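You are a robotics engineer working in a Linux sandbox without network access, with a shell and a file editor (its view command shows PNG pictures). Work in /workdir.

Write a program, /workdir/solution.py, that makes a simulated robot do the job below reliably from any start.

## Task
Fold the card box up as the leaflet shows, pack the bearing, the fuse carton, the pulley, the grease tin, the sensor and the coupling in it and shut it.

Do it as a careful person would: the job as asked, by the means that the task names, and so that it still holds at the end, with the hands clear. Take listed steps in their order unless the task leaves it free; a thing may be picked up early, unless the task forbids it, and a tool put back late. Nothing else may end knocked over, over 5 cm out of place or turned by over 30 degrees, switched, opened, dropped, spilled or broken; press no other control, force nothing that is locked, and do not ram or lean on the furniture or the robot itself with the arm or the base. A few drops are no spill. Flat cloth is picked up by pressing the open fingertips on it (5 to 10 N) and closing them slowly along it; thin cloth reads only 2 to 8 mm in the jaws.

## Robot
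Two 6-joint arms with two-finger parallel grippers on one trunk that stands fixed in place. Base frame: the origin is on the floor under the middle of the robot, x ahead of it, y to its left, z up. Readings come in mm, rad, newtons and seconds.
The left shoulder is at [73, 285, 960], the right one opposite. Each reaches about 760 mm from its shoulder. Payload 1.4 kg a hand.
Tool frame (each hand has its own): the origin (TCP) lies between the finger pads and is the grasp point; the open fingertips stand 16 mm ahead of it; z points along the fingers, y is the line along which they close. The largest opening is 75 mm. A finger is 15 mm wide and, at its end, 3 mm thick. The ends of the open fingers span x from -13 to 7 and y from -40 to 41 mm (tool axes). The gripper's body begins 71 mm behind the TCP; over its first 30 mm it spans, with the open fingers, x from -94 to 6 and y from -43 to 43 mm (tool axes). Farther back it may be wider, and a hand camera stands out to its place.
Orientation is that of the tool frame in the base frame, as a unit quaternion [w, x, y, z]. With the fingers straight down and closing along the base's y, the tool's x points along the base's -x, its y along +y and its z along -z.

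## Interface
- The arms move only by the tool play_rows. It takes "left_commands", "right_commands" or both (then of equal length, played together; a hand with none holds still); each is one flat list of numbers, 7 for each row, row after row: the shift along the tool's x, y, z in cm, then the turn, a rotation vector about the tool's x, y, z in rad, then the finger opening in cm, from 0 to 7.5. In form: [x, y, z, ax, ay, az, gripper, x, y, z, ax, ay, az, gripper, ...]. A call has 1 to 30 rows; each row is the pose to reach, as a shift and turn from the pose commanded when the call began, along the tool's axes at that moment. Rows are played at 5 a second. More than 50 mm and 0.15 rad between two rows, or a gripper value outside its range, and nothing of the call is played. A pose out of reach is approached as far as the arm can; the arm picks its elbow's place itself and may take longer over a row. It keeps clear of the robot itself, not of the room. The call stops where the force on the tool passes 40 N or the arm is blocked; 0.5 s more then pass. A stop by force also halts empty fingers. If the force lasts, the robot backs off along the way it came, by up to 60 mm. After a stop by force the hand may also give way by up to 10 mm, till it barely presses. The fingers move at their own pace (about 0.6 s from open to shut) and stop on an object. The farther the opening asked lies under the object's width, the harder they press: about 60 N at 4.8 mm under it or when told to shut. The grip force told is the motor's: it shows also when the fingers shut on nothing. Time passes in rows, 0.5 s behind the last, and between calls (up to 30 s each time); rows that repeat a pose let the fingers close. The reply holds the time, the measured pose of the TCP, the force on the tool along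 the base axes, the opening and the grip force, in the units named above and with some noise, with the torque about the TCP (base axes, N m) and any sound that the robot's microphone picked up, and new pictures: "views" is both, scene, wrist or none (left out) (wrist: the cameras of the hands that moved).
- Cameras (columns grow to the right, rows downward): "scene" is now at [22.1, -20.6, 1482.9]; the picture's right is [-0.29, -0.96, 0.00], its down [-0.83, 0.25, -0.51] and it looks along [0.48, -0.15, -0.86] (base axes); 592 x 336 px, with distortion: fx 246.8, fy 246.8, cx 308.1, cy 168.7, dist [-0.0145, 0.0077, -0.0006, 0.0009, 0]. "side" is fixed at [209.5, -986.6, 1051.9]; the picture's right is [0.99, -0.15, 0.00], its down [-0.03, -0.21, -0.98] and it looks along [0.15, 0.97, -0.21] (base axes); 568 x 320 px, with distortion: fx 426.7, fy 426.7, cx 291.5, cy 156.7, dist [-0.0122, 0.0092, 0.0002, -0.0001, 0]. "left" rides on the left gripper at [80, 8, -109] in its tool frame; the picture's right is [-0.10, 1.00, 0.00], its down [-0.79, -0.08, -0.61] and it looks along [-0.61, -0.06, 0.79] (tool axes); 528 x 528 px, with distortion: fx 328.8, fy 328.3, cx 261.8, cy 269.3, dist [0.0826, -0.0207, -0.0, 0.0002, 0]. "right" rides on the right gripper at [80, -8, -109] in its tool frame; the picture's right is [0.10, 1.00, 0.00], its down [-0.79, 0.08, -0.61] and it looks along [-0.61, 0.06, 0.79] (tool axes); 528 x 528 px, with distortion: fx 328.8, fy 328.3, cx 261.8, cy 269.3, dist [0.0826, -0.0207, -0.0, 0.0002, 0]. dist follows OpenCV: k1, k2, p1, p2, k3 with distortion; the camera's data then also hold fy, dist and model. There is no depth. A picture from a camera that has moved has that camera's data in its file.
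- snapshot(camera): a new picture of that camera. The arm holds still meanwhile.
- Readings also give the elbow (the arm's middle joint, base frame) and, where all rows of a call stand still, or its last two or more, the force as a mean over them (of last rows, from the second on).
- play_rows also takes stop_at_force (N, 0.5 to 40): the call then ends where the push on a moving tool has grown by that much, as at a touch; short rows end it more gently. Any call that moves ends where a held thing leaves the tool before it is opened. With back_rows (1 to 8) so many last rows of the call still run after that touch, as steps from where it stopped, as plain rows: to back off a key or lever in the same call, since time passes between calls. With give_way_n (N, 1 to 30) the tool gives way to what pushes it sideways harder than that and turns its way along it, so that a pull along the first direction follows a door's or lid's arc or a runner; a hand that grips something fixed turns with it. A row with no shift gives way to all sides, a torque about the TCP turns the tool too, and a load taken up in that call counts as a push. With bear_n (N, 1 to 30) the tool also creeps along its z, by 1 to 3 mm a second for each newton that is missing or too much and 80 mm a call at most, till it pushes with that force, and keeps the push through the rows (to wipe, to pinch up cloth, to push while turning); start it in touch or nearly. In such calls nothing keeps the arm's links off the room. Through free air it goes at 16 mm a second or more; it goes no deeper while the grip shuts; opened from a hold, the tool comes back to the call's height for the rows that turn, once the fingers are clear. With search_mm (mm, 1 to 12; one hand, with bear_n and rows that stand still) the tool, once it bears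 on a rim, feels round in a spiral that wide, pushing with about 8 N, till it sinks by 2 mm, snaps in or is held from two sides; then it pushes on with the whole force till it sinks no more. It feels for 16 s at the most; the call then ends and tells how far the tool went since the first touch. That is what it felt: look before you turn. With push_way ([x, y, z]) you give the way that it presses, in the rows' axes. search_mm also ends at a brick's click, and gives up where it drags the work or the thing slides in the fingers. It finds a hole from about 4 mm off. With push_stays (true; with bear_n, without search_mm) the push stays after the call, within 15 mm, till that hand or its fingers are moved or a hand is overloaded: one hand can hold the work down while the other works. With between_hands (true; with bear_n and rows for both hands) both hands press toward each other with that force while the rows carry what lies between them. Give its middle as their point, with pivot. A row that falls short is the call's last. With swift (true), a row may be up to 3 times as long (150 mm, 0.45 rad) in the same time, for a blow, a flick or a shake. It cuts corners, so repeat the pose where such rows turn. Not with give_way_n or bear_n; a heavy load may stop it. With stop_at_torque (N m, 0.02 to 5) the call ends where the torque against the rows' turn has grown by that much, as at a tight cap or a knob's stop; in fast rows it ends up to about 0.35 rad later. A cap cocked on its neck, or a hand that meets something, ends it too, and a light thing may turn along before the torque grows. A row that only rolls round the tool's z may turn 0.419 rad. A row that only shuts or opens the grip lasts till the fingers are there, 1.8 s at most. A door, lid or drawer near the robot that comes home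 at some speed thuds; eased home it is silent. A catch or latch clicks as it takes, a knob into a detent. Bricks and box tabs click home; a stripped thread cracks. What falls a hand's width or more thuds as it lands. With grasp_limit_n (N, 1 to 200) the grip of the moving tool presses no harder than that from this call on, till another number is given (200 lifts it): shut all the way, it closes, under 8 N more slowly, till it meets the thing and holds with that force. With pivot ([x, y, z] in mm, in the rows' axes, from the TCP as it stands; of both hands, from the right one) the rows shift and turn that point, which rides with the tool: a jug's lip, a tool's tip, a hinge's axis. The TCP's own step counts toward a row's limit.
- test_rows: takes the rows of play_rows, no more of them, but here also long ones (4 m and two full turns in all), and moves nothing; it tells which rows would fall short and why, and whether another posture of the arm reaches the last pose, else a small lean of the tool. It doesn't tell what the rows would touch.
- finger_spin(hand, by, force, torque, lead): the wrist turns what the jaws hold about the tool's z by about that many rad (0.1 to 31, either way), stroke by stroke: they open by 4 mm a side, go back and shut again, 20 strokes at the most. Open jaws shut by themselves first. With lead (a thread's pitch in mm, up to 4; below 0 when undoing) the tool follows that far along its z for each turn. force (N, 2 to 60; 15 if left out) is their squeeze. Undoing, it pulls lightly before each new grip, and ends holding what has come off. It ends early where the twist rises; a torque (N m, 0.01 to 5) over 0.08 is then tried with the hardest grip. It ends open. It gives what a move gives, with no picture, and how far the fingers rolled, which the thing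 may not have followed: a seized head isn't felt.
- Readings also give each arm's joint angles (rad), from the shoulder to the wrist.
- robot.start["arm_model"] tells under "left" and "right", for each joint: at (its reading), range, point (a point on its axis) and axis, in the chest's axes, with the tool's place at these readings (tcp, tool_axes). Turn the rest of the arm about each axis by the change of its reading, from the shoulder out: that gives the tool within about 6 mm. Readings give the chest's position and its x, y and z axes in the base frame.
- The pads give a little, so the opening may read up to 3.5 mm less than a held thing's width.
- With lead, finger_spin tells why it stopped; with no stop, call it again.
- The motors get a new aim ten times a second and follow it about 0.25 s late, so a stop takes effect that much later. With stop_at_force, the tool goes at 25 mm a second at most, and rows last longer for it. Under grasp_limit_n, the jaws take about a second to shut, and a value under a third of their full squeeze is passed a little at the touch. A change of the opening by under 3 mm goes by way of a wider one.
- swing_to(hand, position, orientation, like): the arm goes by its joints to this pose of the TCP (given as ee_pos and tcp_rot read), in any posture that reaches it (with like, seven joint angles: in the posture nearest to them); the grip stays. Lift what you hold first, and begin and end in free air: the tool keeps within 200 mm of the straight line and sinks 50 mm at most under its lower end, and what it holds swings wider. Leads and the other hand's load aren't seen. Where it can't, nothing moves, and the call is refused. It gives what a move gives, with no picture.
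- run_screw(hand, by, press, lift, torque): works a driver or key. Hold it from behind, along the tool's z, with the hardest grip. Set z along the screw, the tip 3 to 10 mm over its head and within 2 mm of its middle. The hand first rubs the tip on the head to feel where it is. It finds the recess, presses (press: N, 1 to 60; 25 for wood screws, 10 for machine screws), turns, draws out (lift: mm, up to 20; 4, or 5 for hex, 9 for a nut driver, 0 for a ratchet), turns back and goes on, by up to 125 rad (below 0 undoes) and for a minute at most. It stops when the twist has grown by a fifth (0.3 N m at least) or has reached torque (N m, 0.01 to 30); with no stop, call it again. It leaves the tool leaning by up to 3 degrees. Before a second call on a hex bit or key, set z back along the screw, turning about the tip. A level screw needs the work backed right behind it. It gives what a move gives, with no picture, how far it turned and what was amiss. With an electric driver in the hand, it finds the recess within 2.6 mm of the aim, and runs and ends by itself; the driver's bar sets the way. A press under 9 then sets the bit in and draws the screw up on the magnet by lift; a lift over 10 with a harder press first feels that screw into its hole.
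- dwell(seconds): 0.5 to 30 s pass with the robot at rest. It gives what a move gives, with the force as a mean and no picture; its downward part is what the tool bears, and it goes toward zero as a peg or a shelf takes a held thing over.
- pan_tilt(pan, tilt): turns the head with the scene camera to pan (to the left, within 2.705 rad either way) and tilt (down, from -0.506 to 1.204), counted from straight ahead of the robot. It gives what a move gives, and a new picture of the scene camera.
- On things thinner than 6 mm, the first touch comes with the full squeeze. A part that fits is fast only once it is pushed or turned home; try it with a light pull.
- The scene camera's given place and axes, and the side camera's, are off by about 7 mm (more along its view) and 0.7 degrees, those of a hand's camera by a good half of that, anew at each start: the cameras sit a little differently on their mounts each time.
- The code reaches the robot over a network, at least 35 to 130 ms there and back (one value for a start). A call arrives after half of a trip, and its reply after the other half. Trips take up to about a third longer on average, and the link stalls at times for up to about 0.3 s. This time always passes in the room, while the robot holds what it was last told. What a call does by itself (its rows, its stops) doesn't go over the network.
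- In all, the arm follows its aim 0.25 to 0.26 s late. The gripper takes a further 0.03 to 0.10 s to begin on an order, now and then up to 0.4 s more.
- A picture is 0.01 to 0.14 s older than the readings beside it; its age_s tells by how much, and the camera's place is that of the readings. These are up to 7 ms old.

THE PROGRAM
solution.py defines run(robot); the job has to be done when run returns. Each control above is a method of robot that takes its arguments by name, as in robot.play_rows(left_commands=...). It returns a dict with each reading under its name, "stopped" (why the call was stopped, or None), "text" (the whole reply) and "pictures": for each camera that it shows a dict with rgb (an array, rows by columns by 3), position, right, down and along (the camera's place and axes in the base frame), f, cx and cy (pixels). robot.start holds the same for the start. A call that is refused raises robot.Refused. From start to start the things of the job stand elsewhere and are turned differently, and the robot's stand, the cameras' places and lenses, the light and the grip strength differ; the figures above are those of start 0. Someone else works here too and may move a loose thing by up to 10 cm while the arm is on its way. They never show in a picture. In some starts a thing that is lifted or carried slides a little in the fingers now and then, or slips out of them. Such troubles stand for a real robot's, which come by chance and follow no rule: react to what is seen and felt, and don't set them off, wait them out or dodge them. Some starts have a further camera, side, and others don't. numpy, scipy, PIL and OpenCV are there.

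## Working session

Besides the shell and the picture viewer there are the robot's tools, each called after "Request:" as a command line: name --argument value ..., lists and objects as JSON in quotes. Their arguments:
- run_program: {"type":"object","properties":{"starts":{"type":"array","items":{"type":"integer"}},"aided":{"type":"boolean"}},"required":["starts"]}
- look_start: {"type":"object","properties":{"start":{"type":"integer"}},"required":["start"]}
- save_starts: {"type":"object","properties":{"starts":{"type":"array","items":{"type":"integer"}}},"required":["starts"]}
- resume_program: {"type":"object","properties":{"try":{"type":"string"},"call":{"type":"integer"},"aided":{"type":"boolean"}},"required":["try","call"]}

Start 0 reads:
time_s: 0.0
left_ee_pos: [274.7, -11.5, 955.7]
left_tcp_rot: [0.009, 0.002, 1.0, -0.002]
left_wrist_force: [0.7, 0.0, -0.4]
left_wrist_torque: [0.01, -0.01, 0.01]
left_grip_width: 75.0
left_grasp_force: 0.2
left_joint angles: [0.883, 0.513, 0.0, 1.271, 1.344, 1.581, 0.878]
left_elbow: [155.0, 183.7, 1190.1]
right_ee_pos: [181.5, -527.2, 997.2]
right_tcp_rot: [0.002, 0.002, 1.0, -0.001]
right_wrist_force: [-0.7, -0.7, -0.4]
right_wrist_torque: [0.03, 0.01, -0.01]
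right_grip_width: 75.0
right_grasp_force: 0.0
right_joint angles: [-0.942, 0.033, 0.0, 1.724, 1.381, 1.571, -0.939]
right_elbow: [77.0, -322.8, 1224.1]
chest position: [0.1, -0.1, 960.0]
chest axes: [[1.0, 0.0, 0.0], [0.0, 1.0, 0.0], [0.0, 0.0, 1.0]]
head pan, tilt: [-0.293, 1.042]
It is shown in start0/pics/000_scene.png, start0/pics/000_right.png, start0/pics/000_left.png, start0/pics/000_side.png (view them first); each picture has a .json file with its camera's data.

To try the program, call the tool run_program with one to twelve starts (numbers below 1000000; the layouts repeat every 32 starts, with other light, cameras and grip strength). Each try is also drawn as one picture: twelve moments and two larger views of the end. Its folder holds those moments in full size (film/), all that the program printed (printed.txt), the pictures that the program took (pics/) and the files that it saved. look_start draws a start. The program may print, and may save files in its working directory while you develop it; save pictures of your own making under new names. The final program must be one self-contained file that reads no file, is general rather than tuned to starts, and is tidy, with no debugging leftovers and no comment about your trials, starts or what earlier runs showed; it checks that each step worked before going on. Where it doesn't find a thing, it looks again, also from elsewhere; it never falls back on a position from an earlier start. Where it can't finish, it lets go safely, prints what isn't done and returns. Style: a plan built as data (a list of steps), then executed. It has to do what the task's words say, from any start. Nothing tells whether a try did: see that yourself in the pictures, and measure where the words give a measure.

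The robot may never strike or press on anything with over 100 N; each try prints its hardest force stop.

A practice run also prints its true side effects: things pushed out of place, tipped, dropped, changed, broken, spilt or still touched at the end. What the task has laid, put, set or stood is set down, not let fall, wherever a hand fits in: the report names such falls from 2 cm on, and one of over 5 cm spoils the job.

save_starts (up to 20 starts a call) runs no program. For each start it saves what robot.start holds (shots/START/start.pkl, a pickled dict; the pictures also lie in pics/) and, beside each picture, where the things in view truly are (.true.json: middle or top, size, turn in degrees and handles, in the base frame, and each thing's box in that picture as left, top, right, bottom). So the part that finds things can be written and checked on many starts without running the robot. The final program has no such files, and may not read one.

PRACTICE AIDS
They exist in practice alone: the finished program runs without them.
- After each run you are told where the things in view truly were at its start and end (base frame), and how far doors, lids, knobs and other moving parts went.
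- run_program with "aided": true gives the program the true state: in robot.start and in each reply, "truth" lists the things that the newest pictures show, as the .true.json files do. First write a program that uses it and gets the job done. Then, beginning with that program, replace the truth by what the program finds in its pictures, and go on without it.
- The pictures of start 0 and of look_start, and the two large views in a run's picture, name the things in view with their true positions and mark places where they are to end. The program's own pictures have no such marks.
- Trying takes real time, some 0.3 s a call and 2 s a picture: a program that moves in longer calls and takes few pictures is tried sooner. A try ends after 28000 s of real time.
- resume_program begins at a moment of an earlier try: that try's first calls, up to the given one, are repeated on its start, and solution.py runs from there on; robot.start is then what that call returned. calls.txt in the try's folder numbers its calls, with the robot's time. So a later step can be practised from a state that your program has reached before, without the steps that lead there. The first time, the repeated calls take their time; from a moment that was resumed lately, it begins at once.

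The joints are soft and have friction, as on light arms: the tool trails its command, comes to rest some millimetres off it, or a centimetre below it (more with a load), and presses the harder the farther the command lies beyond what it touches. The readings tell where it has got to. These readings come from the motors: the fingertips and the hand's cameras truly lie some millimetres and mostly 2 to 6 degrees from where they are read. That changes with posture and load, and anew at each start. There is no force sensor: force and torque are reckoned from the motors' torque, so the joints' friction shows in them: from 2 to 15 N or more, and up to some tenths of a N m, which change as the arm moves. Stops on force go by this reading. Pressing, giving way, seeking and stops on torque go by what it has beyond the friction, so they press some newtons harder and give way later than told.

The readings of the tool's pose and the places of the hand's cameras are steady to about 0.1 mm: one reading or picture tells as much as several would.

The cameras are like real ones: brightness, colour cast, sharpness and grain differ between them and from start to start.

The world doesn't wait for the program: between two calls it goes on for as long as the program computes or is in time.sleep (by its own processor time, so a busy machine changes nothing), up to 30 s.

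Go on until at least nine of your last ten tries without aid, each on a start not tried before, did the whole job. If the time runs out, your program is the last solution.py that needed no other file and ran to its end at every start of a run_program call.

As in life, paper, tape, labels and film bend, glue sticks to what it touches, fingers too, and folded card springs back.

```bash
cd /workdir; ls -laR . | head -60; cat start0/pics/*.json; nproc; free -g; python3 -V
```

```text
.:
total 16
drwxr-xr-x  4 agent agent 4096 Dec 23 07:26 .
drwxr-xr-x 22 root  root  4096 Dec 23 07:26 ..
drwxr-xr-x  2 agent agent 4096 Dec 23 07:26 pics
drwxr-xr-x  3 agent agent 4096 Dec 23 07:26 start0

./pics:
total 8
drwxr-xr-x 2 agent agent 4096 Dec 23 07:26 .
drwxr-xr-x 4 agent agent 4096 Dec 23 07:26 ..

./start0:
total 12
drwxr-xr-x 3 agent agent 4096 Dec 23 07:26 .
drwxr-xr-x 4 agent agent 4096 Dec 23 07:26 ..
drwxr-xr-x 2 agent agent 4096 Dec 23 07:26 pics

./start0/pics:
total 1276
drwxr-xr-x 2 agent agent   4096 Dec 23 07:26 .
drwxr-xr-x 3 agent agent   4096 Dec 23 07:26 ..
-rw-r--r-- 1 agent agent    268 Jan  1  1970 000_left.json
-rw-r--r-- 1 agent agent 365455 Jan  1  1970 000_left.png
-rw-r--r-- 1 agent agent    274 Jan  1  1970 000_right.json
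-rw-r--r-- 1 agent agent 393200 Jan  1  1970 000_right.png
-rw-r--r-- 1 agent agent    273 Jan  1  1970 000_scene.json
-rw-r--r-- 1 agent agent 298320 Jan  1  1970 000_scene.png
-rw-r--r-- 1 agent agent    273 Jan  1  1970 000_side.json
-rw-r--r-- 1 agent agent 219406 Jan  1  1970 000_side.png
{"position": [193.5, -3.7, 1063.8], "right": [0.1013, 0.9948, 0.0], "down": [0.7754, -0.079, 0.6266], "along": [0.6234, -0.0634, -0.7794], "f": 328.8, "cx": 261.8, "cy": 269.3, "fy": 328.3, "dist": [0.0826, -0.0207, -0.0, 0.0002, 0], "model": "radial", "age_s": 0.046}{"position": [100.8, -535.0, 1106.7], "right": [-0.0944, 0.9955, -0.0017], "down": [0.7848, 0.0755, 0.6152], "along": [0.6126, 0.0567, -0.7884], "f": 328.8, "cx": 261.8, "cy": 269.3, "fy": 328.3, "dist": [0.0826, -0.0207, -0.0, 0.0002, 0], "model": "radial", "age_s": 0.048}{"position": [22.1, -20.6, 1482.9], "right": [-0.2892, -0.9573, 0.0], "down": [-0.8262, 0.2496, -0.505], "along": [0.4835, -0.146, -0.8631], "f": 246.8, "cx": 308.1, "cy": 168.7, "fy": 246.8, "dist": [-0.0145, 0.0077, -0.0006, 0.0009, 0], "model": "radial", "age_s": 0.028}{"position": [209.5, -986.6, 1051.9], "right": [0.988, -0.1542, 0.0], "down": [-0.033, -0.2114, -0.9768], "along": [0.1506, 0.9652, -0.214], "f": 426.7, "cx": 291.5, "cy": 156.7, "fy": 426.7, "dist": [-0.0122, 0.0092, 0.0002, -0.0001, 0], "model": "radial", "age_s": 0.106}2
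               total        used        free      shared  buff/cache   available
Mem:               3           0           3           0           0           3
Swap:              0           0           0
Python 3.13.15
```

View /workdir/start0/pics/000_scene.png

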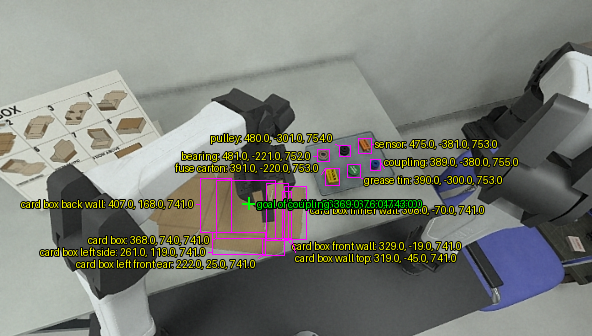

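View /workdir/start0/pics/000_right.png

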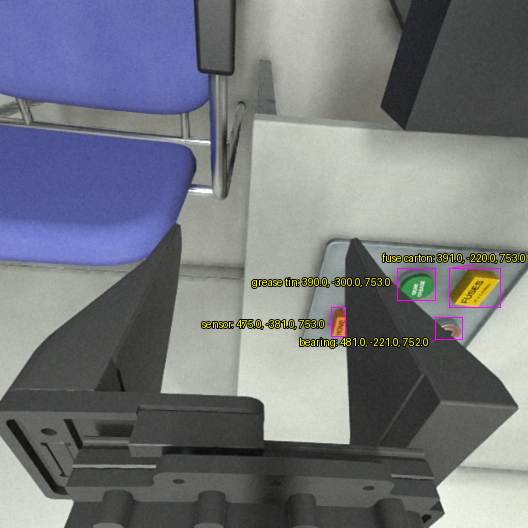

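View /workdir/start0/pics/000_left.png

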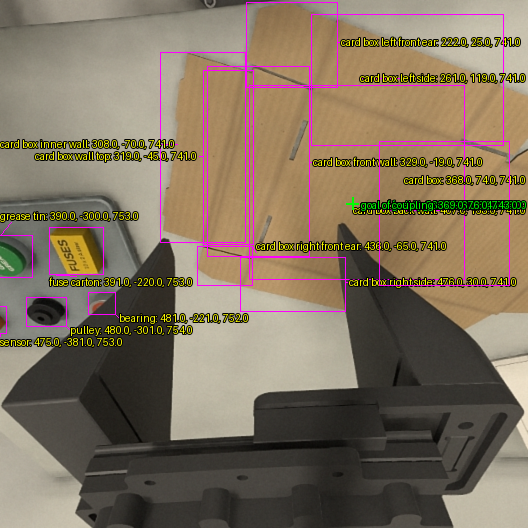

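View /workdir/start0/pics/000_side.png

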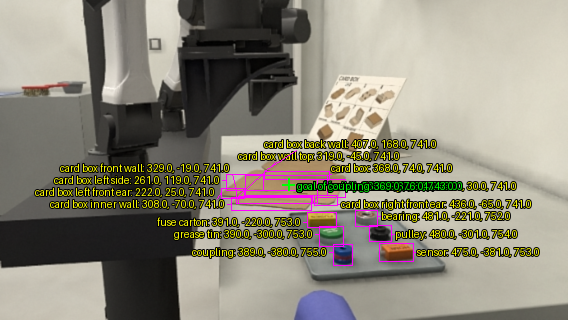

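Request:
save_starts --starts '[0,1,2,3,4,5,6,7,8,9,10,11,12,13,14,15]'

```text
shots/0: start.pkl, pics/000_scene.true.json, pics/000_right.true.json, pics/000_left.true.json, pics/000_side.true.json
shots/1: start.pkl, pics/000_scene.true.json, pics/000_right.true.json, pics/000_left.true.json, pics/000_side.true.json
shots/2: start.pkl, pics/000_scene.true.json, pics/000_right.true.json, pics/000_left.true.json, pics/000_side.true.json
shots/3: start.pkl, pics/000_scene.true.json, pics/000_right.true.json, pics/000_left.true.json, pics/000_side.true.json
shots/4: start.pkl, pics/000_scene.true.json, pics/000_right.true.json, pics/000_left.true.json, pics/000_side.true.json
shots/5: start.pkl, pics/000_scene.true.json, pics/000_right.true.json, pics/000_left.true.json, pics/000_side.true.json
shots/6: start.pkl, pics/000_scene.true.json, pics/000_right.true.json, pics/000_left.true.json, pics/000_side.true.json
shots/7: start.pkl, pics/000_scene.true.json, pics/000_right.true.json, pics/000_left.true.json, pics/000_side.true.json
shots/8: start.pkl, pics/000_scene.true.json, pics/000_right.true.json, pics/000_left.true.json, pics/000_side.true.json
shots/9: start.pkl, pics/000_scene.true.json, pics/000_right.true.json, pics/000_left.true.json, pics/000_side.true.json
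shots/10: start.pkl, pics/000_scene.true.json, pics/000_right.true.json, pics/000_left.true.json, pics/000_side.true.json
shots/11: start.pkl, pics/000_scene.true.json, pics/000_right.true.json, pics/000_left.true.json, pics/000_side.true.json
shots/12: start.pkl, pics/000_scene.true.json, pics/000_right.true.json, pics/000_left.true.json, pics/000_side.true.json
shots/13: start.pkl, pics/000_scene.true.json, pics/000_right.true.json, pics/000_left.true.json, pics/000_side.true.json
shots/14: start.pkl, pics/000_scene.true.json, pics/000_right.true.json, pics/000_left.true.json, pics/000_side.true.json
shots/15: start.pkl, pics/000_scene.true.json, pics/000_right.true.json, pics/000_left.true.json, pics/000_side.true.json
```

Request:
save_starts --starts '[16,17,18,19,20,21,22,23,24,25,26,27,28,29,30,31]'

```text
shots/16: start.pkl, pics/000_scene.true.json, pics/000_right.true.json, pics/000_left.true.json, pics/000_side.true.json
shots/17: start.pkl, pics/000_scene.true.json, pics/000_right.true.json, pics/000_left.true.json, pics/000_side.true.json
shots/18: start.pkl, pics/000_scene.true.json, pics/000_right.true.json, pics/000_left.true.json, pics/000_side.true.json
shots/19: start.pkl, pics/000_scene.true.json, pics/000_right.true.json, pics/000_left.true.json, pics/000_side.true.json
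shots/20: start.pkl, pics/000_scene.true.json, pics/000_right.true.json, pics/000_left.true.json, pics/000_side.true.json
shots/21: start.pkl, pics/000_scene.true.json, pics/000_right.true.json, pics/000_left.true.json, pics/000_side.true.json
shots/22: start.pkl, pics/000_scene.true.json, pics/000_right.true.json, pics/000_left.true.json, pics/000_side.true.json
shots/23: start.pkl, pics/000_scene.true.json, pics/000_right.true.json, pics/000_left.true.json, pics/000_side.true.json
shots/24: start.pkl, pics/000_scene.true.json, pics/000_right.true.json, pics/000_left.true.json, pics/000_side.true.json
shots/25: start.pkl, pics/000_scene.true.json, pics/000_right.true.json, pics/000_left.true.json, pics/000_side.true.json
shots/26: start.pkl, pics/000_scene.true.json, pics/000_right.true.json, pics/000_left.true.json, pics/000_side.true.json
shots/27: start.pkl, pics/000_scene.true.json, pics/000_right.true.json, pics/000_left.true.json, pics/000_side.true.json
shots/28: start.pkl, pics/000_scene.true.json, pics/000_right.true.json, pics/000_left.true.json, pics/000_side.true.json
shots/29: start.pkl, pics/000_scene.true.json, pics/000_right.true.json, pics/000_left.true.json, pics/000_side.true.json
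shots/30: start.pkl, pics/000_scene.true.json, pics/000_right.true.json, pics/000_left.true.json, pics/000_side.true.json
shots/31: start.pkl, pics/000_scene.true.json, pics/000_right.true.json, pics/000_left.true.json, pics/000_side.true.json
```

```bash
cd /workdir; ls shots/0 shots/0/pics; cat shots/0/pics/000_scene.true.json; echo; python3 -c "
import pickle
d=pickle.load(open('shots/0/start.pkl','rb'))
for k,v in d.items():
    if k=='pictures':
        for c,p in v.items(): print(c,{a:(b.shape if hasattr(b,'shape') else b) for a,b in p.items()})
    else: print(k,repr(v))
"
```

```text
shots/0:
pics
start.pkl

shots/0/pics:
000_left.json
000_left.png
000_left.true.json
000_right.json
000_right.png
000_right.true.json
000_scene.json
000_scene.png
000_scene.true.json
000_side.json
000_side.png
000_side.true.json
{"time_s": 0.0, "things": [{"name": "card box", "centre": [368.0, 74.0, 741.0], "size": [183.0, 153.0, 3.0], "yaw": -23.0, "tilt": 0, "foot_top_z": [740.0, 743.0], "box": [216, 180, 275, 238]}, {"name": "bearing", "centre": [481.0, -221.0, 752.0], "size": [42.0, 42.0, 16.0], "yaw": -176.0, "tilt": 0, "foot_top_z": [744.0, 760.0], "box": [317, 149, 329, 161]}, {"name": "card box inside", "top": [369.0, 76.0, 743.0], "size": [156.0, 116.0], "yaw": -23.0}, {"name": "fuse carton", "centre": [391.0, -220.0, 753.0], "size": [52.0, 34.0, 18.0], "yaw": 175.0, "tilt": 0, "foot_top_z": [744.0, 762.0], "box": [325, 168, 339, 185]}, {"name": "pulley", "centre": [480.0, -301.0, 754.0], "size": [38.0, 38.0, 20.0], "yaw": 179.0, "tilt": 0, "foot_top_z": [744.0, 764.0], "box": [339, 145, 350, 156]}, {"name": "grease tin", "centre": [390.0, -300.0, 753.0], "size": [44.0, 44.0, 19.0], "yaw": -169.0, "tilt": 0, "foot_top_z": [744.0, 763.0], "box": [347, 164, 360, 177]}, {"name":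 "sensor", "centre": [475.0, -381.0, 753.0], "size": [52.0, 28.0, 18.0], "yaw": -178.0, "tilt": 0, "foot_top_z": [744.0, 762.0], "box": [358, 138, 371, 153]}, {"name": "coupling", "centre": [389.0, -380.0, 755.0], "size": [30.0, 30.0, 22.0], "yaw": 179.0, "tilt": 0, "foot_top_z": [744.0, 766.0], "box": [370, 159, 380, 170]}, {"name": "card box front wall", "centre": [329.0, -19.0, 741.0], "moves": "turns", "axis": [-0.92, 0.39, 0.0], "pivot": [339.0, 4.0, 741.0], "now": -0.0, "shut_open": [90.0, 0.0], "box": [266, 183, 288, 240]}, {"name": "card box wall top", "centre": [319.0, -45.0, 741.0], "moves": "turns", "axis": [-0.92, 0.39, 0.0], "pivot": [320.0, -41.0, 741.0], "now": -0.0, "shut_open": [90.0, 0.0], "box": [282, 191, 291, 238]}, {"name": "card box left front ear", "centre": [222.0, 25.0, 741.0], "handles": [[222.0, 0.0, 741.0]], "moves": "turns", "axis": [-0.92, 0.39, 0.0], "pivot": [233.0, 52.0, 741.0], "now": -0.0, "shut_open": [90.0, 0.0], "box": [262, 238, 284, 255]}, {"name": "card box inner wall", "centre": [308.0, -70.0, 741.0], "handles": [[302.0, -85.0, 741.0]], "moves": "turns", "axis": [-0.92, 0.39, 0.0], "pivot": [317.0, -48.0, 741.0], "now": -0.0, "shut_open": [90.0, 0.0], "box": [284, 186, 306, 239]}, {"name": "card box left side", "centre": [261.0, 119.0, 741.0], "moves": "turns", "axis": [0.39, 0.92, 0.0], "pivot": [284.0, 110.0, 741.0], "now": 0.0, "shut_open": [90.0, 0.0], "box": [212, 232, 265, 254]}, {"name": "card box right front ear", "centre": [436.0, -65.0, 741.0], "handles": [[423.0, -84.0, 741.0]], "moves": "turns", "axis": [-0.92, 0.39, 0.0], "pivot": [448.0, -38.0, 741.0], "now": -0.0, "shut_open": [90.0, 0.0]}, {"name": "card box right side", "centre": [476.0, 30.0, 741.0], "moves": "turns", "axis": [-0.39, -0.92, 0.0], "pivot": [453.0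, 39.0, 741.0], "now": 0.0, "shut_open": [90.0, 0.0]}, {"name": "card box back wall", "centre": [407.0, 168.0, 741.0], "moves": "turns", "axis": [0.92, -0.39, 0.0], "pivot": [398.0, 145.0, 741.0], "now": -0.0, "shut_open": [90.0, 0.0], "box": [200, 178, 231, 232]}]}
stopped None
text 'time_s: 0.0\nleft_ee_pos: [274.7, -11.5, 955.7]\nleft_tcp_rot: [0.009, 0.002, 1.0, -0.002]\nleft_wrist_force: [0.7, 0.0, -0.4]\nleft_wrist_torque: [0.01, -0.01, 0.01]\nleft_grip_width: 75.0\nleft_grasp_force: 0.2\nleft_joint angles: [0.883, 0.513, 0.0, 1.271, 1.344, 1.581, 0.878]\nleft_elbow: [155.0, 183.7, 1190.1]\nright_ee_pos: [181.5, -527.2, 997.2]\nright_tcp_rot: [0.002, 0.002, 1.0, -0.001]\nright_wrist_force: [-0.7, -0.7, -0.4]\nright_wrist_torque: [0.03, 0.01, -0.01]\nright_grip_width: 75.0\nright_grasp_force: 0.0\nright_joint angles: [-0.942, 0.033, 0.0, 1.724, 1.381, 1.571, -0.939]\nright_elbow: [77.0, -322.8, 1224.1]\nchest position: [0.1, -0.1, 960.0]\nchest axes: [[1.0, 0.0, 0.0], [0.0, 1.0, 0.0], [0.0, 0.0, 1.0]]\nhead pan, tilt: [-0.293, 1.042]'
time_s 0.0
left_ee_pos [274.7, -11.5, 955.7]
left_tcp_rot [0.009, 0.002, 1.0, -0.002]
left_wrist_force [0.7, 0.0, -0.4]
left_wrist_torque [0.01, -0.01, 0.01]
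left_grip_width 75.0
left_grasp_force 0.2
left_joint angles [0.883, 0.513, 0.0, 1.271, 1.344, 1.581, 0.878]
left_elbow [155.0, 183.7, 1190.1]
right_ee_pos [181.5, -527.2, 997.2]
right_tcp_rot [0.002, 0.002, 1.0, -0.001]
right_wrist_force [-0.7, -0.7, -0.4]
right_wrist_torque [0.03, 0.01, -0.01]
right_grip_width 75.0
right_grasp_force 0.0
right_joint angles [-0.942, 0.033, 0.0, 1.724, 1.381, 1.571, -0.939]
right_elbow [77.0, -322.8, 1224.1]
chest position [0.1, -0.1, 960.0]
chest axes [[1.0, 0.0, 0.0], [0.0, 1.0, 0.0], [0.0, 0.0, 1.0]]
head pan, tilt [-0.293, 1.042]
scene {'position': (3,), 'right': (3,), 'down': (3,), 'along': (3,), 'f': 246.8, 'cx': 308.1, 'cy': 168.7, 'fy': 246.8, 'dist': (5,), 'model': 'radial', 'age_s': 0.028, 'rgb': (336, 592, 3)}
right {'position': (3,), 'right': (3,), 'down': (3,), 'along': (3,), 'f': 328.8, 'cx': 261.8, 'cy': 269.3, 'fy': 328.3, 'dist': (5,), 'model': 'radial', 'age_s': 0.048, 'rgb': (528, 528, 3)}
left {'position': (3,), 'right': (3,), 'down': (3,), 'along': (3,), 'f': 328.8, 'cx': 261.8, 'cy': 269.3, 'fy': 328.3, 'dist': (5,), 'model': 'radial', 'age_s': 0.046, 'rgb': (528, 528, 3)}
side {'position': (3,), 'right': (3,), 'down': (3,), 'along': (3,), 'f': 426.7, 'cx': 291.5, 'cy': 156.7, 'fy': 426.7, 'dist': (5,), 'model': 'radial', 'age_s': 0.106, 'rgb': (320, 568, 3)}
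arm_model {'left': {'at': [0.88279, 0.51365, 0.0, 1.27025, 1.34408, 1.58214, 0.87842], 'range': [[-2.58309, 3.01942], [-1.53589, 2.05949], [0.0, 0.0], [0.03491, 3.05433], [-1.53589, 1.53589], [0.03491, 3.10669], [-2.05949, 2.05949]], 'point': [[60.0, 300.0, -40.9], [72.7, 284.5, 0.0], [72.7, 284.5, 0.0], [155.1, 184.3, 229.9], [315.2, -10.4, 236.8], [340.9, -41.7, 163.3], [316.4, -11.3, 127.5]], 'axis': [[0.0, 0.0, -1.0], [0.7725, 0.635, 0.0], [0.0, 0.0, 0.0], [0.7725, 0.635, 0.0], [0.7725, 0.635, 0.0], [0.635, -0.7724, 0.0136], [-0.0173, 0.0034, 0.9998]], 'slides': [False, False, False, False, False, False, False], 'tcp': [274.7, -11.6, -4.3], 'tool_axes': [[-0.9998, 0.0041, -0.0173], [0.0042, 1.0, -0.0033], [0.0173, -0.0034, -0.9998]]}, 'right': {'at': [-0.94195, 0.03246, 0.0, 1.72439, 1.38108, 1.5701, -0.93829], 'range': [[-2.58309, 3.01942], [-1.53589, 2.05949], [0.0, 0.0], [0.03491, 3.05433], [-1.53589, 1.53589], [0.03491, 3.10669], [-2.05949, 2.05949]], 'point': [[60.0, -300.0, -40.9], [71.8, -316.2, 0.0], [71.8, -316.2, 0.0], [76.8, -323.1, 263.9], [225.0, -526.8, 277.5], [248.4, -559.0, 203.6], [225.2, -527.1, 168.2]], 'axis': [[0.0, 0.0, 1.0], [0.8087, 0.5882, 0.0], [0.0, 0.0, 0.0], [0.8087, 0.5882, 0.0], [0.8087, 0.5882, 0.0], [-0.5882, 0.8087, -0.0036], [0.0026, -0.0025, -1.0]], 'slides': [False, False, False, False, False, False, False], 'tcp': [181.6, -527.3, 37.1], 'tool_axes': [[-1.0, 0.0037, -0.0026], [0.0037, 1.0, -0.0025], [0.0026, -0.0025, -1.0]]}}
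```

```bash
cd /workdir; python3 -c "
import pickle,numpy as np
from PIL import Image
ims=[]
for s in range(32):
    d=pickle.load(open(f'shots/{s}/start.pkl','rb'))
    ims.append(d['pictures']['scene']['rgb'])
    print(s,list(d['pictures'].keys()),d['pictures']['scene']['rgb'].shape)
for k in range(3):
    W=Image.new('RGB',(3*600,4*340))
    for i,im in enumerate(ims[k*12:(k+1)*12]):
        W.paste(Image.fromarray(im),((i%3)*600,(i//3)*340))
    W.save(f'/tmp/m{k}.png')
"; pip list 2>/dev/null
```

```text
0 ['scene', 'right', 'left', 'side'] (336, 592, 3)
1 ['scene', 'right', 'left', 'side'] (336, 592, 3)
2 ['scene', 'right', 'left', 'side'] (336, 592, 3)
3 ['scene', 'right', 'left', 'side'] (336, 592, 3)
4 ['scene', 'right', 'left', 'side'] (336, 592, 3)
5 ['scene', 'right', 'left', 'side'] (336, 592, 3)
6 ['scene', 'right', 'left', 'side'] (336, 592, 3)
7 ['scene', 'right', 'left', 'side'] (336, 592, 3)
8 ['scene', 'right', 'left', 'side'] (336, 592, 3)
9 ['scene', 'right', 'left', 'side'] (336, 592, 3)
10 ['scene', 'right', 'left', 'side'] (336, 592, 3)
11 ['scene', 'right', 'left', 'side'] (336, 592, 3)
12 ['scene', 'right', 'left', 'side'] (336, 592, 3)
13 ['scene', 'right', 'left', 'side'] (336, 592, 3)
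14 ['scene', 'right', 'left', 'side'] (336, 592, 3)
15 ['scene', 'right', 'left', 'side'] (336, 592, 3)
16 ['scene', 'right', 'left', 'side'] (336, 592, 3)
17 ['scene', 'right', 'left', 'side'] (336, 592, 3)
18 ['scene', 'right', 'left', 'side'] (336, 592, 3)
19 ['scene', 'right', 'left', 'side'] (336, 592, 3)
20 ['scene', 'right', 'left', 'side'] (336, 592, 3)
21 ['scene', 'right', 'left', 'side'] (336, 592, 3)
22 ['scene', 'right', 'left', 'side'] (336, 592, 3)
23 ['scene', 'right', 'left', 'side'] (336, 592, 3)
24 ['scene', 'right', 'left', 'side'] (336, 592, 3)
25 ['scene', 'right', 'left', 'side'] (336, 592, 3)
26 ['scene', 'right', 'left', 'side'] (336, 592, 3)
27 ['scene', 'right', 'left', 'side'] (336, 592, 3)
28 ['scene', 'right', 'left', 'side'] (336, 592, 3)
29 ['scene', 'right', 'left', 'side'] (336, 592, 3)
30 ['scene', 'right', 'left', 'side'] (336, 592, 3)
31 ['scene', 'right', 'left', 'side'] (336, 592, 3)
```

View /tmp/m0.png

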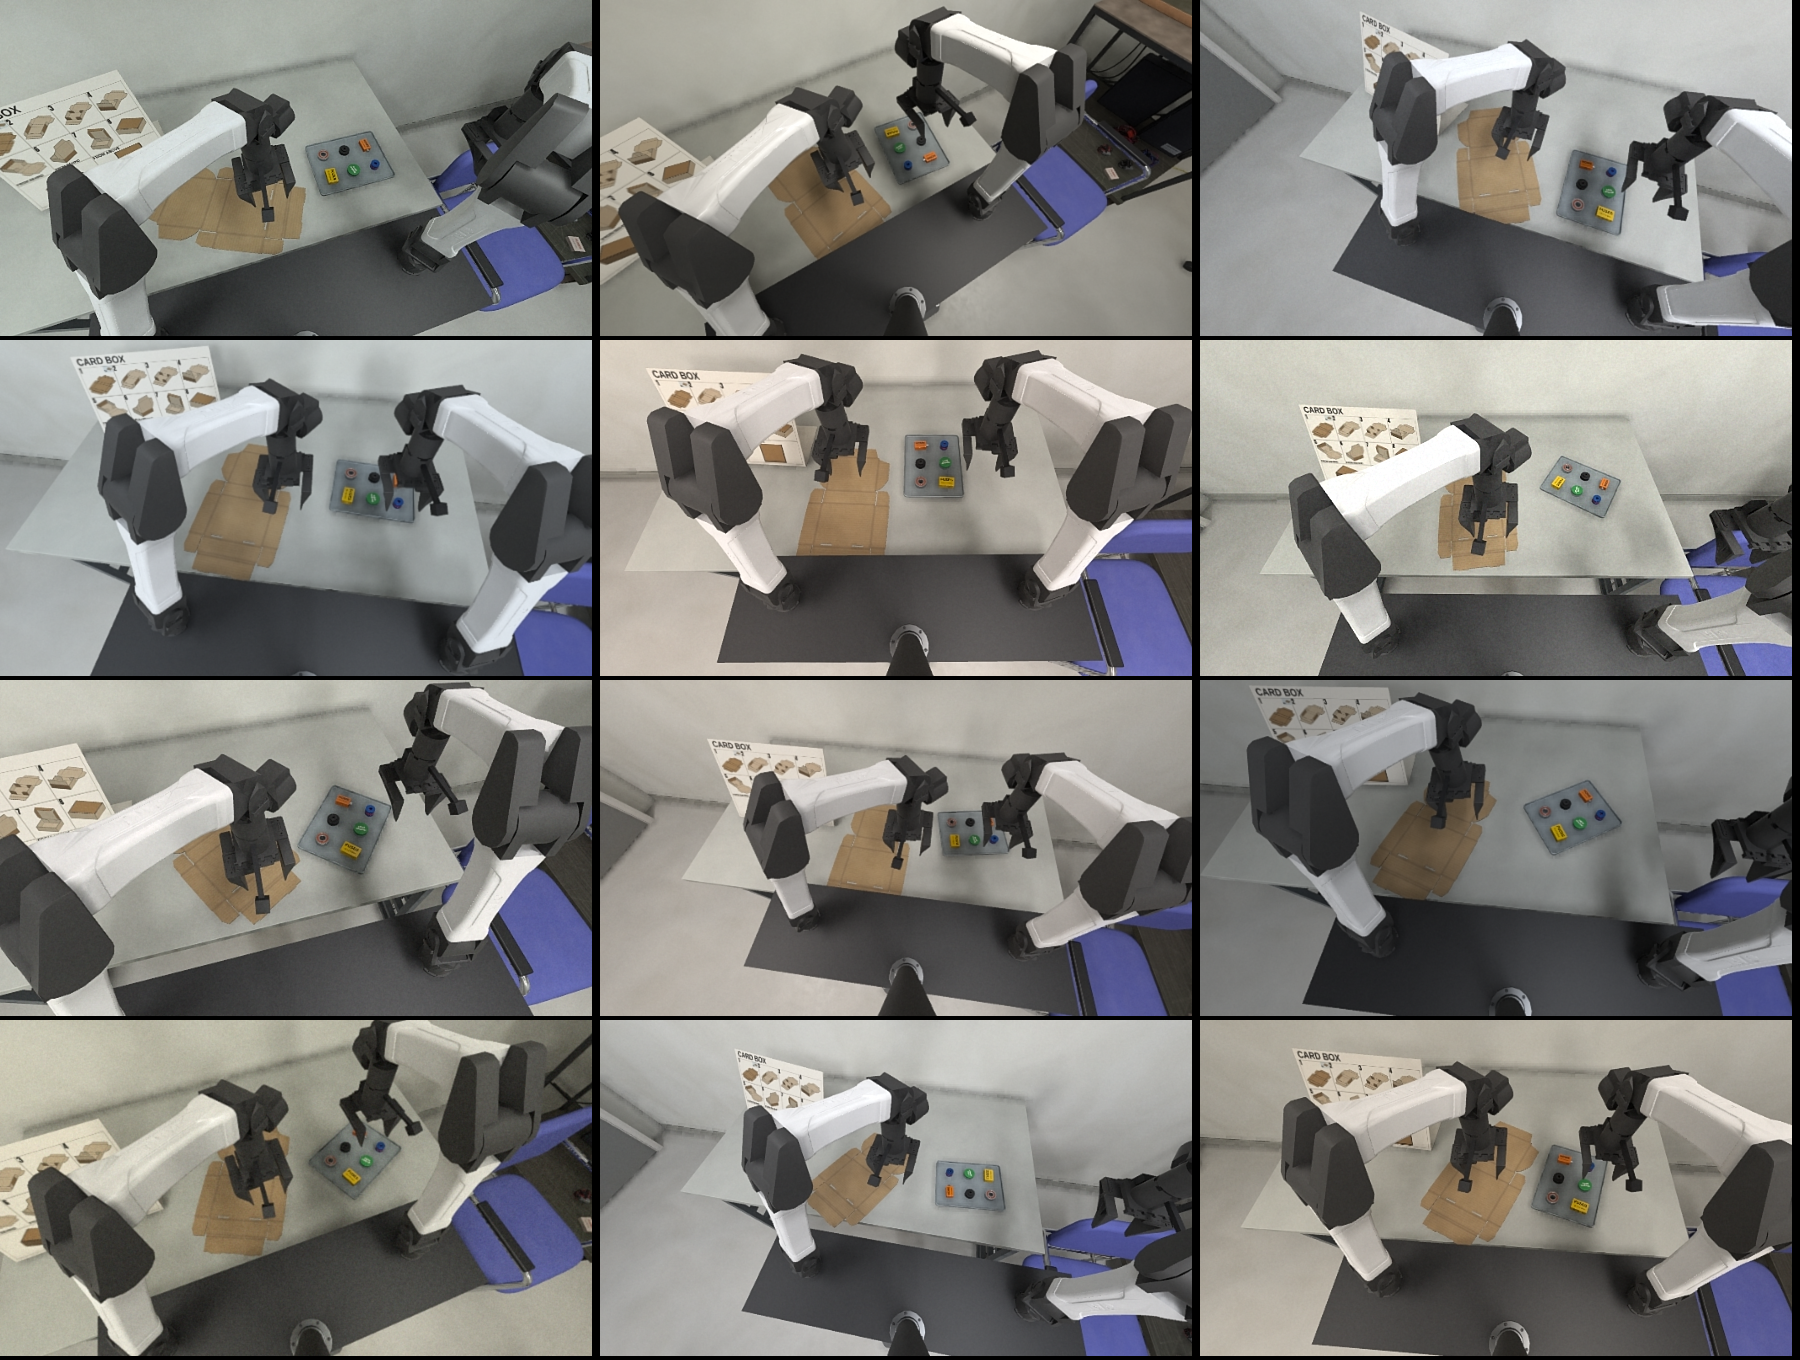

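```bash
cd /workdir; python3 -c "
import json,glob,pickle
for s in range(32):
    T={}
    for f in glob.glob(f'shots/{s}/pics/*.true.json'):
        for t in json.load(open(f))['things']: T[t['name']]=t
    d=pickle.load(open(f'shots/{s}/start.pkl','rb'))
    b=T['card box']
    print(s,b['centre'],b['size'],b['yaw'],'|',' '.join(f\"{n[:4]}{[int(x) for x in T[n]['centre'][:2]]}\" for n in ['bearing','fuse carton','pulley','grease tin','sensor','coupling'] if n in T), [int(x) for x in d['left_ee_pos']],[int(x) for x in d['right_ee_pos']], d['chest position'][2])
    A=globals().setdefault('A',set()); A|=set(T)
print(A)
"; python3 -c "import cv2,scipy,numpy;print(cv2.__version__,scipy.__version__,numpy.__version__)"; python3 -c "import mujoco"; python3 -c "import matplotlib"; which gcc g++ cc
```

```text
0 [368.0, 74.0, 741.0] [183.0, 153.0, 3.0] -23.0 | bear[481, -221] fuse[391, -220] pull[480, -301] grea[390, -300] sens[475, -381] coup[389, -380] [274, -11, 955] [181, -527, 997] 960.0
1 [307.0, 73.0, 741.0] [183.0, 153.0, 3.0] -76.0 | bear[477, -325] fuse[488, -236] pull[398, -316] grea[408, -226] sens[318, -302] coup[329, -217] [273, -22, 955] [284, -274, 993] 960.0
2 [349.0, 152.0, 741.0] [183.0, 153.0, 3.0] -64.0 | bear[319, -141] fuse[317, -231] pull[399, -143] grea[396, -233] sens[479, -150] coup[476, -236] [327, 80, 955] [312, -241, 954] 959.9
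3 [377.0, 257.0, 741.0] [183.0, 153.0, 3.0] -95.0 | bear[588, -80] fuse[498, -75] pull[584, -160] grea[494, -154] sens[575, -240] coup[489, -234] [324, 83, 954] [353, -178, 953] 960.1
4 [292.0, 209.0, 741.0] [183.0, 153.0, 3.0] -93.0 | bear[444, -45] fuse[442, -135] pull[524, -46] grea[522, -136] sens[604, -51] coup[602, -137] [362, 163, 953] [374, -199, 953] 960.0
5 [449.0, 126.0, 741.0] [183.0, 153.0, 3.0] -83.0 | bear[693, -235] fuse[616, -189] pull[651, -304] grea[574, -257] sens[606, -370] coup[533, -325] [271, 47, 996] [216, -509, 978] 959.9
6 [456.0, 82.0, 741.0] [183.0, 153.0, 3.0] -58.0 | bear[458, -177] fuse[400, -246] pull[519, -229] grea[461, -297] sens[578, -284] coup[522, -349] [275, 7, 953] [357, -356, 952] 960.2
7 [281.0, 185.0, 741.0] [183.0, 153.0, 3.0] -93.0 | bear[522, -120] fuse[433, -135] pull[536, -199] grea[447, -214] sens[545, -279] coup[461, -293] [271, 42, 953] [326, -223, 953] 960.2
8 [371.0, 305.0, 741.0] [183.0, 153.0, 3.0] -108.0 | bear[525, -62] fuse[447, -109] pull[566, -131] grea[488, -177] sens[603, -202] coup[529, -246] [357, 168, 955] [261, -465, 951] 959.9
9 [392.0, 70.0, 741.0] [183.0, 153.0, 3.0] -114.0 | bear[413, -244] fuse[333, -284] pull[449, -315] grea[369, -356] sens[482, -388] coup[405, -427] [270, -12, 955] [332, -317, 953] 960.1
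10 [406.0, 299.0, 741.0] [183.0, 153.0, 3.0] -120.0 | bear[436, -247] fuse[526, -239] pull[430, -167] grea[520, -160] sens[427, -87] coup[513, -80] [315, 106, 977] [258, -465, 994] 959.9
11 [377.0, 146.0, 741.0] [183.0, 153.0, 3.0] -114.0 | bear[361, -116] fuse[336, -202] pull[438, -138] grea[413, -224] sens[514, -164] coup[490, -247] [320, 100, 953] [338, -203, 952] 959.8
12 [390.0, 109.0, 741.0] [183.0, 153.0, 3.0] -87.0 | bear[488, -103] fuse[468, -191] pull[566, -120] grea[546, -208] sens[643, -142] coup[624, -226] [271, 48, 997] [293, -560, 954] 960.0
13 [387.0, 190.0, 741.0] [183.0, 153.0, 3.0] -108.0 | bear[569, -269] fuse[562, -179] pull[489, -275] grea[482, -186] sens[409, -277] coup[403, -192] [326, 79, 953] [225, -497, 1002] 959.9
14 [403.0, 52.0, 741.0] [183.0, 153.0, 3.0] -73.0 | bear[664, -321] fuse[715, -247] pull[598, -275] grea[649, -201] sens[534, -226] coup[583, -156] [273, 27, 953] [306, -249, 952] 960.0
15 [307.0, 58.0, 741.0] [183.0, 153.0, 3.0] -91.0 | bear[285, -155] fuse[267, -243] pull[363, -171] grea[345, -259] sens[441, -191] coup[424, -275] [275, 3, 954] [296, -317, 974] 960.0
16 [341.0, 71.0, 741.0] [183.0, 153.0, 3.0] -79.0 | bear[405, -298] fuse[495, -298] pull[406, -218] grea[496, -218] sens[410, -138] coup[496, -138] [268, 43, 954] [239, -599, 953] 960.1
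17 [461.0, 240.0, 741.0] [183.0, 153.0, 3.0] -78.0 | bear[683, -47] fuse[647, 36] pull[610, -79] grea[574, 3] sens[535, -108] coup[501, -29] [335, 212, 952] [317, -102, 952] 960.0
18 [415.0, 20.0, 741.0] [183.0, 153.0, 3.0] 25.0 | bear[347, -285] fuse[298, -360] pull[414, -330] grea[364, -405] sens[479, -377] coup[431, -449] [275, 1, 955] [308, -360, 953] 960.1
19 [334.0, 281.0, 741.0] [183.0, 153.0, 3.0] -94.0 | bear[505, -122] fuse[469, -39] pull[431, -154] grea[396, -71] sens[356, -182] coup[322, -102] [348, 181, 953] [317, -107, 952] 960.0
20 [413.0, 164.0, 741.0] [183.0, 153.0, 3.0] -97.0 | bear[737, -214] fuse[733, -124] pull[657, -218] grea[653, -128] sens[576, -217] coup[573, -131] [323, 94, 953] [337, -205, 953] 960.0
21 [318.0, 272.0, 741.0] [183.0, 153.0, 3.0] 41.0 | bear[444, -272] fuse[512, -214] pull[392, -211] grea[460, -153] sens[343, -147] coup[408, -92] [267, 64, 985] [334, -210, 954] 960.0
22 [414.0, 91.0, 741.0] [183.0, 153.0, 3.0] -117.0 | bear[602, -344] fuse[596, -255] pull[522, -350] grea[516, -260] sens[442, -351] coup[436, -265] [274, 22, 954] [310, -247, 993] 960.0
23 [336.0, -28.0, 741.0] [183.0, 153.0, 3.0] -91.0 | bear[388, -423] fuse[478, -414] pull[380, -343] grea[470, -334] sens[377, -263] coup[462, -255] [272, -19, 982] [274, -284, 1010] 960.0
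24 [433.0, 96.0, 741.0] [183.0, 153.0, 3.0] -75.0 | bear[483, -324] fuse[573, -325] pull[484, -244] grea[574, -245] sens[490, -164] coup[576, -165] [274, 24, 954] [346, -240, 953] 960.2
25 [427.0, 244.0, 741.0] [183.0, 153.0, 3.0] -104.0 | bear[418, -212] fuse[495, -166] pull[377, -143] grea[455, -97] sens[340, -72] coup[414, -28] [314, 113, 953] [261, -461, 1005] 960.2
26 [399.0, 119.0, 741.0] [183.0, 153.0, 3.0] -96.0 | bear[523, -108] fuse[447, -156] pull[565, -175] grea[489, -223] sens[605, -245] coup[532, -291] [324, 87, 953] [332, -294, 952] 960.2
27 [395.0, 205.0, 741.0] [183.0, 153.0, 3.0] -90.0 | bear[381, -290] fuse[450, -232] pull[330, -228] grea[399, -171] sens[281, -164] coup[347, -109] [272, 39, 954] [320, -230, 976] 960.1
28 [348.0, 103.0, 741.0] [183.0, 153.0, 3.0] 36.0 | bear[423, -220] fuse[348, -271] pull[467, -287] grea[393, -337] sens[509, -356] coup[437, -403] [274, 23, 954] [248, -305, 1025] 960.1
29 [396.0, 257.0, 741.0] [183.0, 153.0, 3.0] -90.0 | bear[390, -73] fuse[350, -153] pull[462, -109] grea[422, -189] sens[532, -148] coup[493, -225] [303, 131, 953] [316, -531, 954] 960.0
30 [422.0, 59.0, 741.0] [183.0, 153.0, 3.0] -92.0 | bear[550, -186] fuse[461, -174] pull[539, -265] grea[450, -253] sens[524, -344] coup[439, -332] [274, 13, 954] [342, -270, 975] 960.1
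31 [316.0, 230.0, 741.0] [183.0, 153.0, 3.0] -113.0 | bear[318, -159] fuse[375, -229] pull[381, -109] grea[437, -179] sens[445, -61] coup[499, -128] [317, 95, 953] [356, -172, 953] 960.0
{'card box right side', 'card box inside', 'card box right back ear', 'card box left lid wing', 'card box left side', 'card box back wall', 'pulley', 'card box inner wall', 'spares tray', 'card box left front ear', 'fuse carton', 'coupling', 'card box right front ear', 'bearing', 'card box right lid wing', 'card box', 'card box lid', 'sensor', 'card box front wall', 'grease tin', 'card box wall top', 'card box left back ear'}
4.12.0 1.16.1 2.3.5Traceback (most recent call last):
  File "<string>", line 1, in <module>
    import matplotlib
ModuleNotFoundError: No module named 'matplotlib'
which: no gcc in (/usr/local/sbin:/usr/local/bin:/usr/sbin:/usr/bin:/sbin:/bin)
which: no g++ in (/usr/local/sbin:/usr/local/bin:/usr/sbin:/usr/bin:/sbin:/bin)
which: no cc in (/usr/local/sbin:/usr/local/bin:/usr/sbin:/usr/bin:/sbin:/bin)
```

```bash
cd /workdir; python3 -c "import mujoco; print(mujoco.__version__)"; python3 -c "
import json,glob,pickle
seen={}
for s in range(32):
    for f in glob.glob(f'shots/{s}/pics/*.true.json'):
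        for t in json.load(open(f))['things']:
            seen.setdefault(s,{})[t['name']]=t
best=max(seen,key=lambda s:len(seen[s]))
print(best,len(seen[best]))
for t in seen[best].values(): print(t)
import numpy as np
D={}
for s in seen:
    b=seen[s]['card box']; y=np.radians(b['yaw']); R=np.array([[np.cos(y),-np.sin(y),0],[np.sin(y),np.cos(y),0],[0,0,1]])
    # refine yaw
    for n,t in seen[s].items():
        if 'pivot' in t:
            D.setdefault(n,[]).append(np.r_[R.T@(np.array(t['centre'])-b['centre']),R.T@(np.array(t['pivot'])-b['centre']),R.T@np.array(t['axis']),R.T@(np.array(t.get('handles',[b['centre']])[0])-b['centre']),t['shut_open']])
        elif n=='card box inside': D.setdefault(n,[]).append(np.r_[R.T@(np.array(t['top'])-b['centre']),t['size']])
np.set_printoptions(precision=1,suppress=True,linewidth=200)
for n in D: print(n,len(D[n]),np.mean(D[n],0))
"
```

```text
3.10.0
0 16
{'name': 'card box', 'centre': [368.0, 74.0, 741.0], 'size': [183.0, 153.0, 3.0], 'yaw': -23.0, 'tilt': 0, 'foot_top_z': [740.0, 743.0], 'box': [249, 85, 464, 279]}
{'name': 'bearing', 'centre': [481.0, -221.0, 752.0], 'size': [42.0, 42.0, 16.0], 'yaw': -176.0, 'tilt': 0, 'foot_top_z': [744.0, 760.0], 'box': [88, 292, 115, 314]}
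{'name': 'card box inside', 'top': [369.0, 76.0, 743.0], 'size': [156.0, 116.0], 'yaw': -23.0}
{'name': 'fuse carton', 'centre': [391.0, -220.0, 753.0], 'size': [52.0, 34.0, 18.0], 'yaw': 175.0, 'tilt': 0, 'foot_top_z': [744.0, 762.0], 'box': [49, 227, 103, 274]}
{'name': 'pulley', 'centre': [480.0, -301.0, 754.0], 'size': [38.0, 38.0, 20.0], 'yaw': 179.0, 'tilt': 0, 'foot_top_z': [744.0, 764.0], 'box': [26, 297, 66, 326]}
{'name': 'grease tin', 'centre': [390.0, -300.0, 753.0], 'size': [44.0, 44.0, 19.0], 'yaw': -169.0, 'tilt': 0, 'foot_top_z': [744.0, 763.0], 'box': [-9, 235, 32, 277]}
{'name': 'sensor', 'centre': [475.0, -381.0, 753.0], 'size': [52.0, 28.0, 18.0], 'yaw': -178.0, 'tilt': 0, 'foot_top_z': [744.0, 762.0], 'box': [-9, 306, 6, 333]}
{'name': 'coupling', 'centre': [389.0, -380.0, 755.0], 'size': [30.0, 30.0, 22.0], 'yaw': 179.0, 'tilt': 0, 'foot_top_z': [744.0, 766.0]}
{'name': 'card box front wall', 'centre': [329.0, -19.0, 741.0], 'moves': 'turns', 'axis': [-0.92, 0.39, 0.0], 'pivot': [339.0, 4.0, 741.0], 'now': -0.0, 'shut_open': [90.0, 0.0], 'box': [207, 66, 309, 256]}
{'name': 'card box wall top', 'centre': [319.0, -45.0, 741.0], 'moves': 'turns', 'axis': [-0.92, 0.39, 0.0], 'pivot': [320.0, -41.0, 741.0], 'now': -0.0, 'shut_open': [90.0, 0.0], 'box': [203, 70, 253, 244]}
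{'name': 'card box left front ear', 'centre': [222.0, 25.0, 741.0], 'handles': [[222.0, 0.0, 741.0]], 'moves': 'turns', 'axis': [-0.92, 0.39, 0.0], 'pivot': [233.0, 52.0, 741.0], 'now': -0.0, 'shut_open': [90.0, 0.0], 'box': [246, 2, 337, 87]}
{'name': 'card box inner wall', 'centre': [308.0, -70.0, 741.0], 'handles': [[302.0, -85.0, 741.0]], 'moves': 'turns', 'axis': [-0.92, 0.39, 0.0], 'pivot': [317.0, -48.0, 741.0], 'now': -0.0, 'shut_open': [90.0, 0.0], 'box': [160, 52, 245, 242]}
{'name': 'card box left side', 'centre': [261.0, 119.0, 741.0], 'moves': 'turns', 'axis': [0.39, 0.92, 0.0], 'pivot': [284.0, 110.0, 741.0], 'now': 0.0, 'shut_open': [90.0, 0.0], 'box': [311, 14, 503, 145]}
{'name': 'card box right front ear', 'centre': [436.0, -65.0, 741.0], 'handles': [[423.0, -84.0, 741.0]], 'moves': 'turns', 'axis': [-0.92, 0.39, 0.0], 'pivot': [448.0, -38.0, 741.0], 'now': -0.0, 'shut_open': [90.0, 0.0], 'box': [197, 246, 252, 285]}
{'name': 'card box right side', 'centre': [476.0, 30.0, 741.0], 'moves': 'turns', 'axis': [-0.39, -0.92, 0.0], 'pivot': [453.0, 39.0, 741.0], 'now': 0.0, 'shut_open': [90.0, 0.0], 'box': [240, 257, 345, 311]}
{'name': 'card box back wall', 'centre': [407.0, 168.0, 741.0], 'moves': 'turns', 'axis': [0.92, -0.39, 0.0], 'pivot': [398.0, 145.0, 741.0], 'now': -0.0, 'shut_open': [90.0, 0.0], 'box': [379, 141, 509, 285]}
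card box inside 32 [  0.1   1.6   2.  156.  116. ]
card box front wall 32 [  -0.2 -101.4    0.    -0.1  -76.6    0.    -1.     0.     0.     0.     0.     0.    90.     0. ]
card box wall top 28 [  -0.3 -129.1    0.    -0.2 -125.7    0.    -1.     0.     0.     0.     0.     0.    90.     0. ]
card box left front ear 17 [-116.2 -102.1    0.  -116.9  -73.     0.    -1.     0.     0.  -106.3 -124.9    0.    90.     0. ]
card box inner wall 27 [  -0.2 -156.6    0.    -0.1 -132.5    0.    -1.     0.     0.    -0.2 -172.7    0.    90.     0. ]
card box left side 15 [-116.2    0.3    0.   -91.6    0.2    0.     0.     1.     0.     0.     0.     0.    90.     0. ]
card box right front ear 28 [ 116.  -102.7    0.   116.7  -73.4    0.    -1.     0.     0.   111.6 -125.5    0.    90.     0. ]
card box right side 29 [116.3  -0.2   0.   91.5  -0.2   0.   -0.   -1.    0.    0.    0.    0.   90.    0. ]
card box back wall 29 [  0.2 101.3   0.    0.1  76.5   0.    1.   -0.    0.    0.    0.    0.   90.    0. ]
card box right back ear 18 [116.3 100.5   0.  117.1  72.9   0.    1.   -0.    0.  112.  121.6   0.   90.    0. ]
card box lid 4 [  0.5 197.5   0.   -0.  125.6   0.    1.   -0.    0.    0.    0.    0.   90.    0. ]
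card box right lid wing 7 [106.5 199.7   0.   88.2 196.9   0.   -0.   -1.    0.  121.  210.8   0.   90.    0. ]
card box left back ear 4 [-116.   100.8    0.  -116.6   73.2    0.     1.    -0.     0.  -106.1  121.5    0.    90.     0. ]
card box left lid wing 2 [-106.   200.     0.   -87.1  197.5    0.     0.     1.     0.  -120.1  211.8    0.    90.     0. ]
```

```bash
cd /workdir; python3 -c "
import pickle,numpy as np
from PIL import Image
d=pickle.load(open(f'shots/3/start.pkl','rb'))
im=Image.fromarray(d['pictures']['scene']['rgb']).crop((60,0,230,100)).resize((1360,800),Image.LANCZOS); im.save('/tmp/a.png')
"
```

```text
(no output)
```

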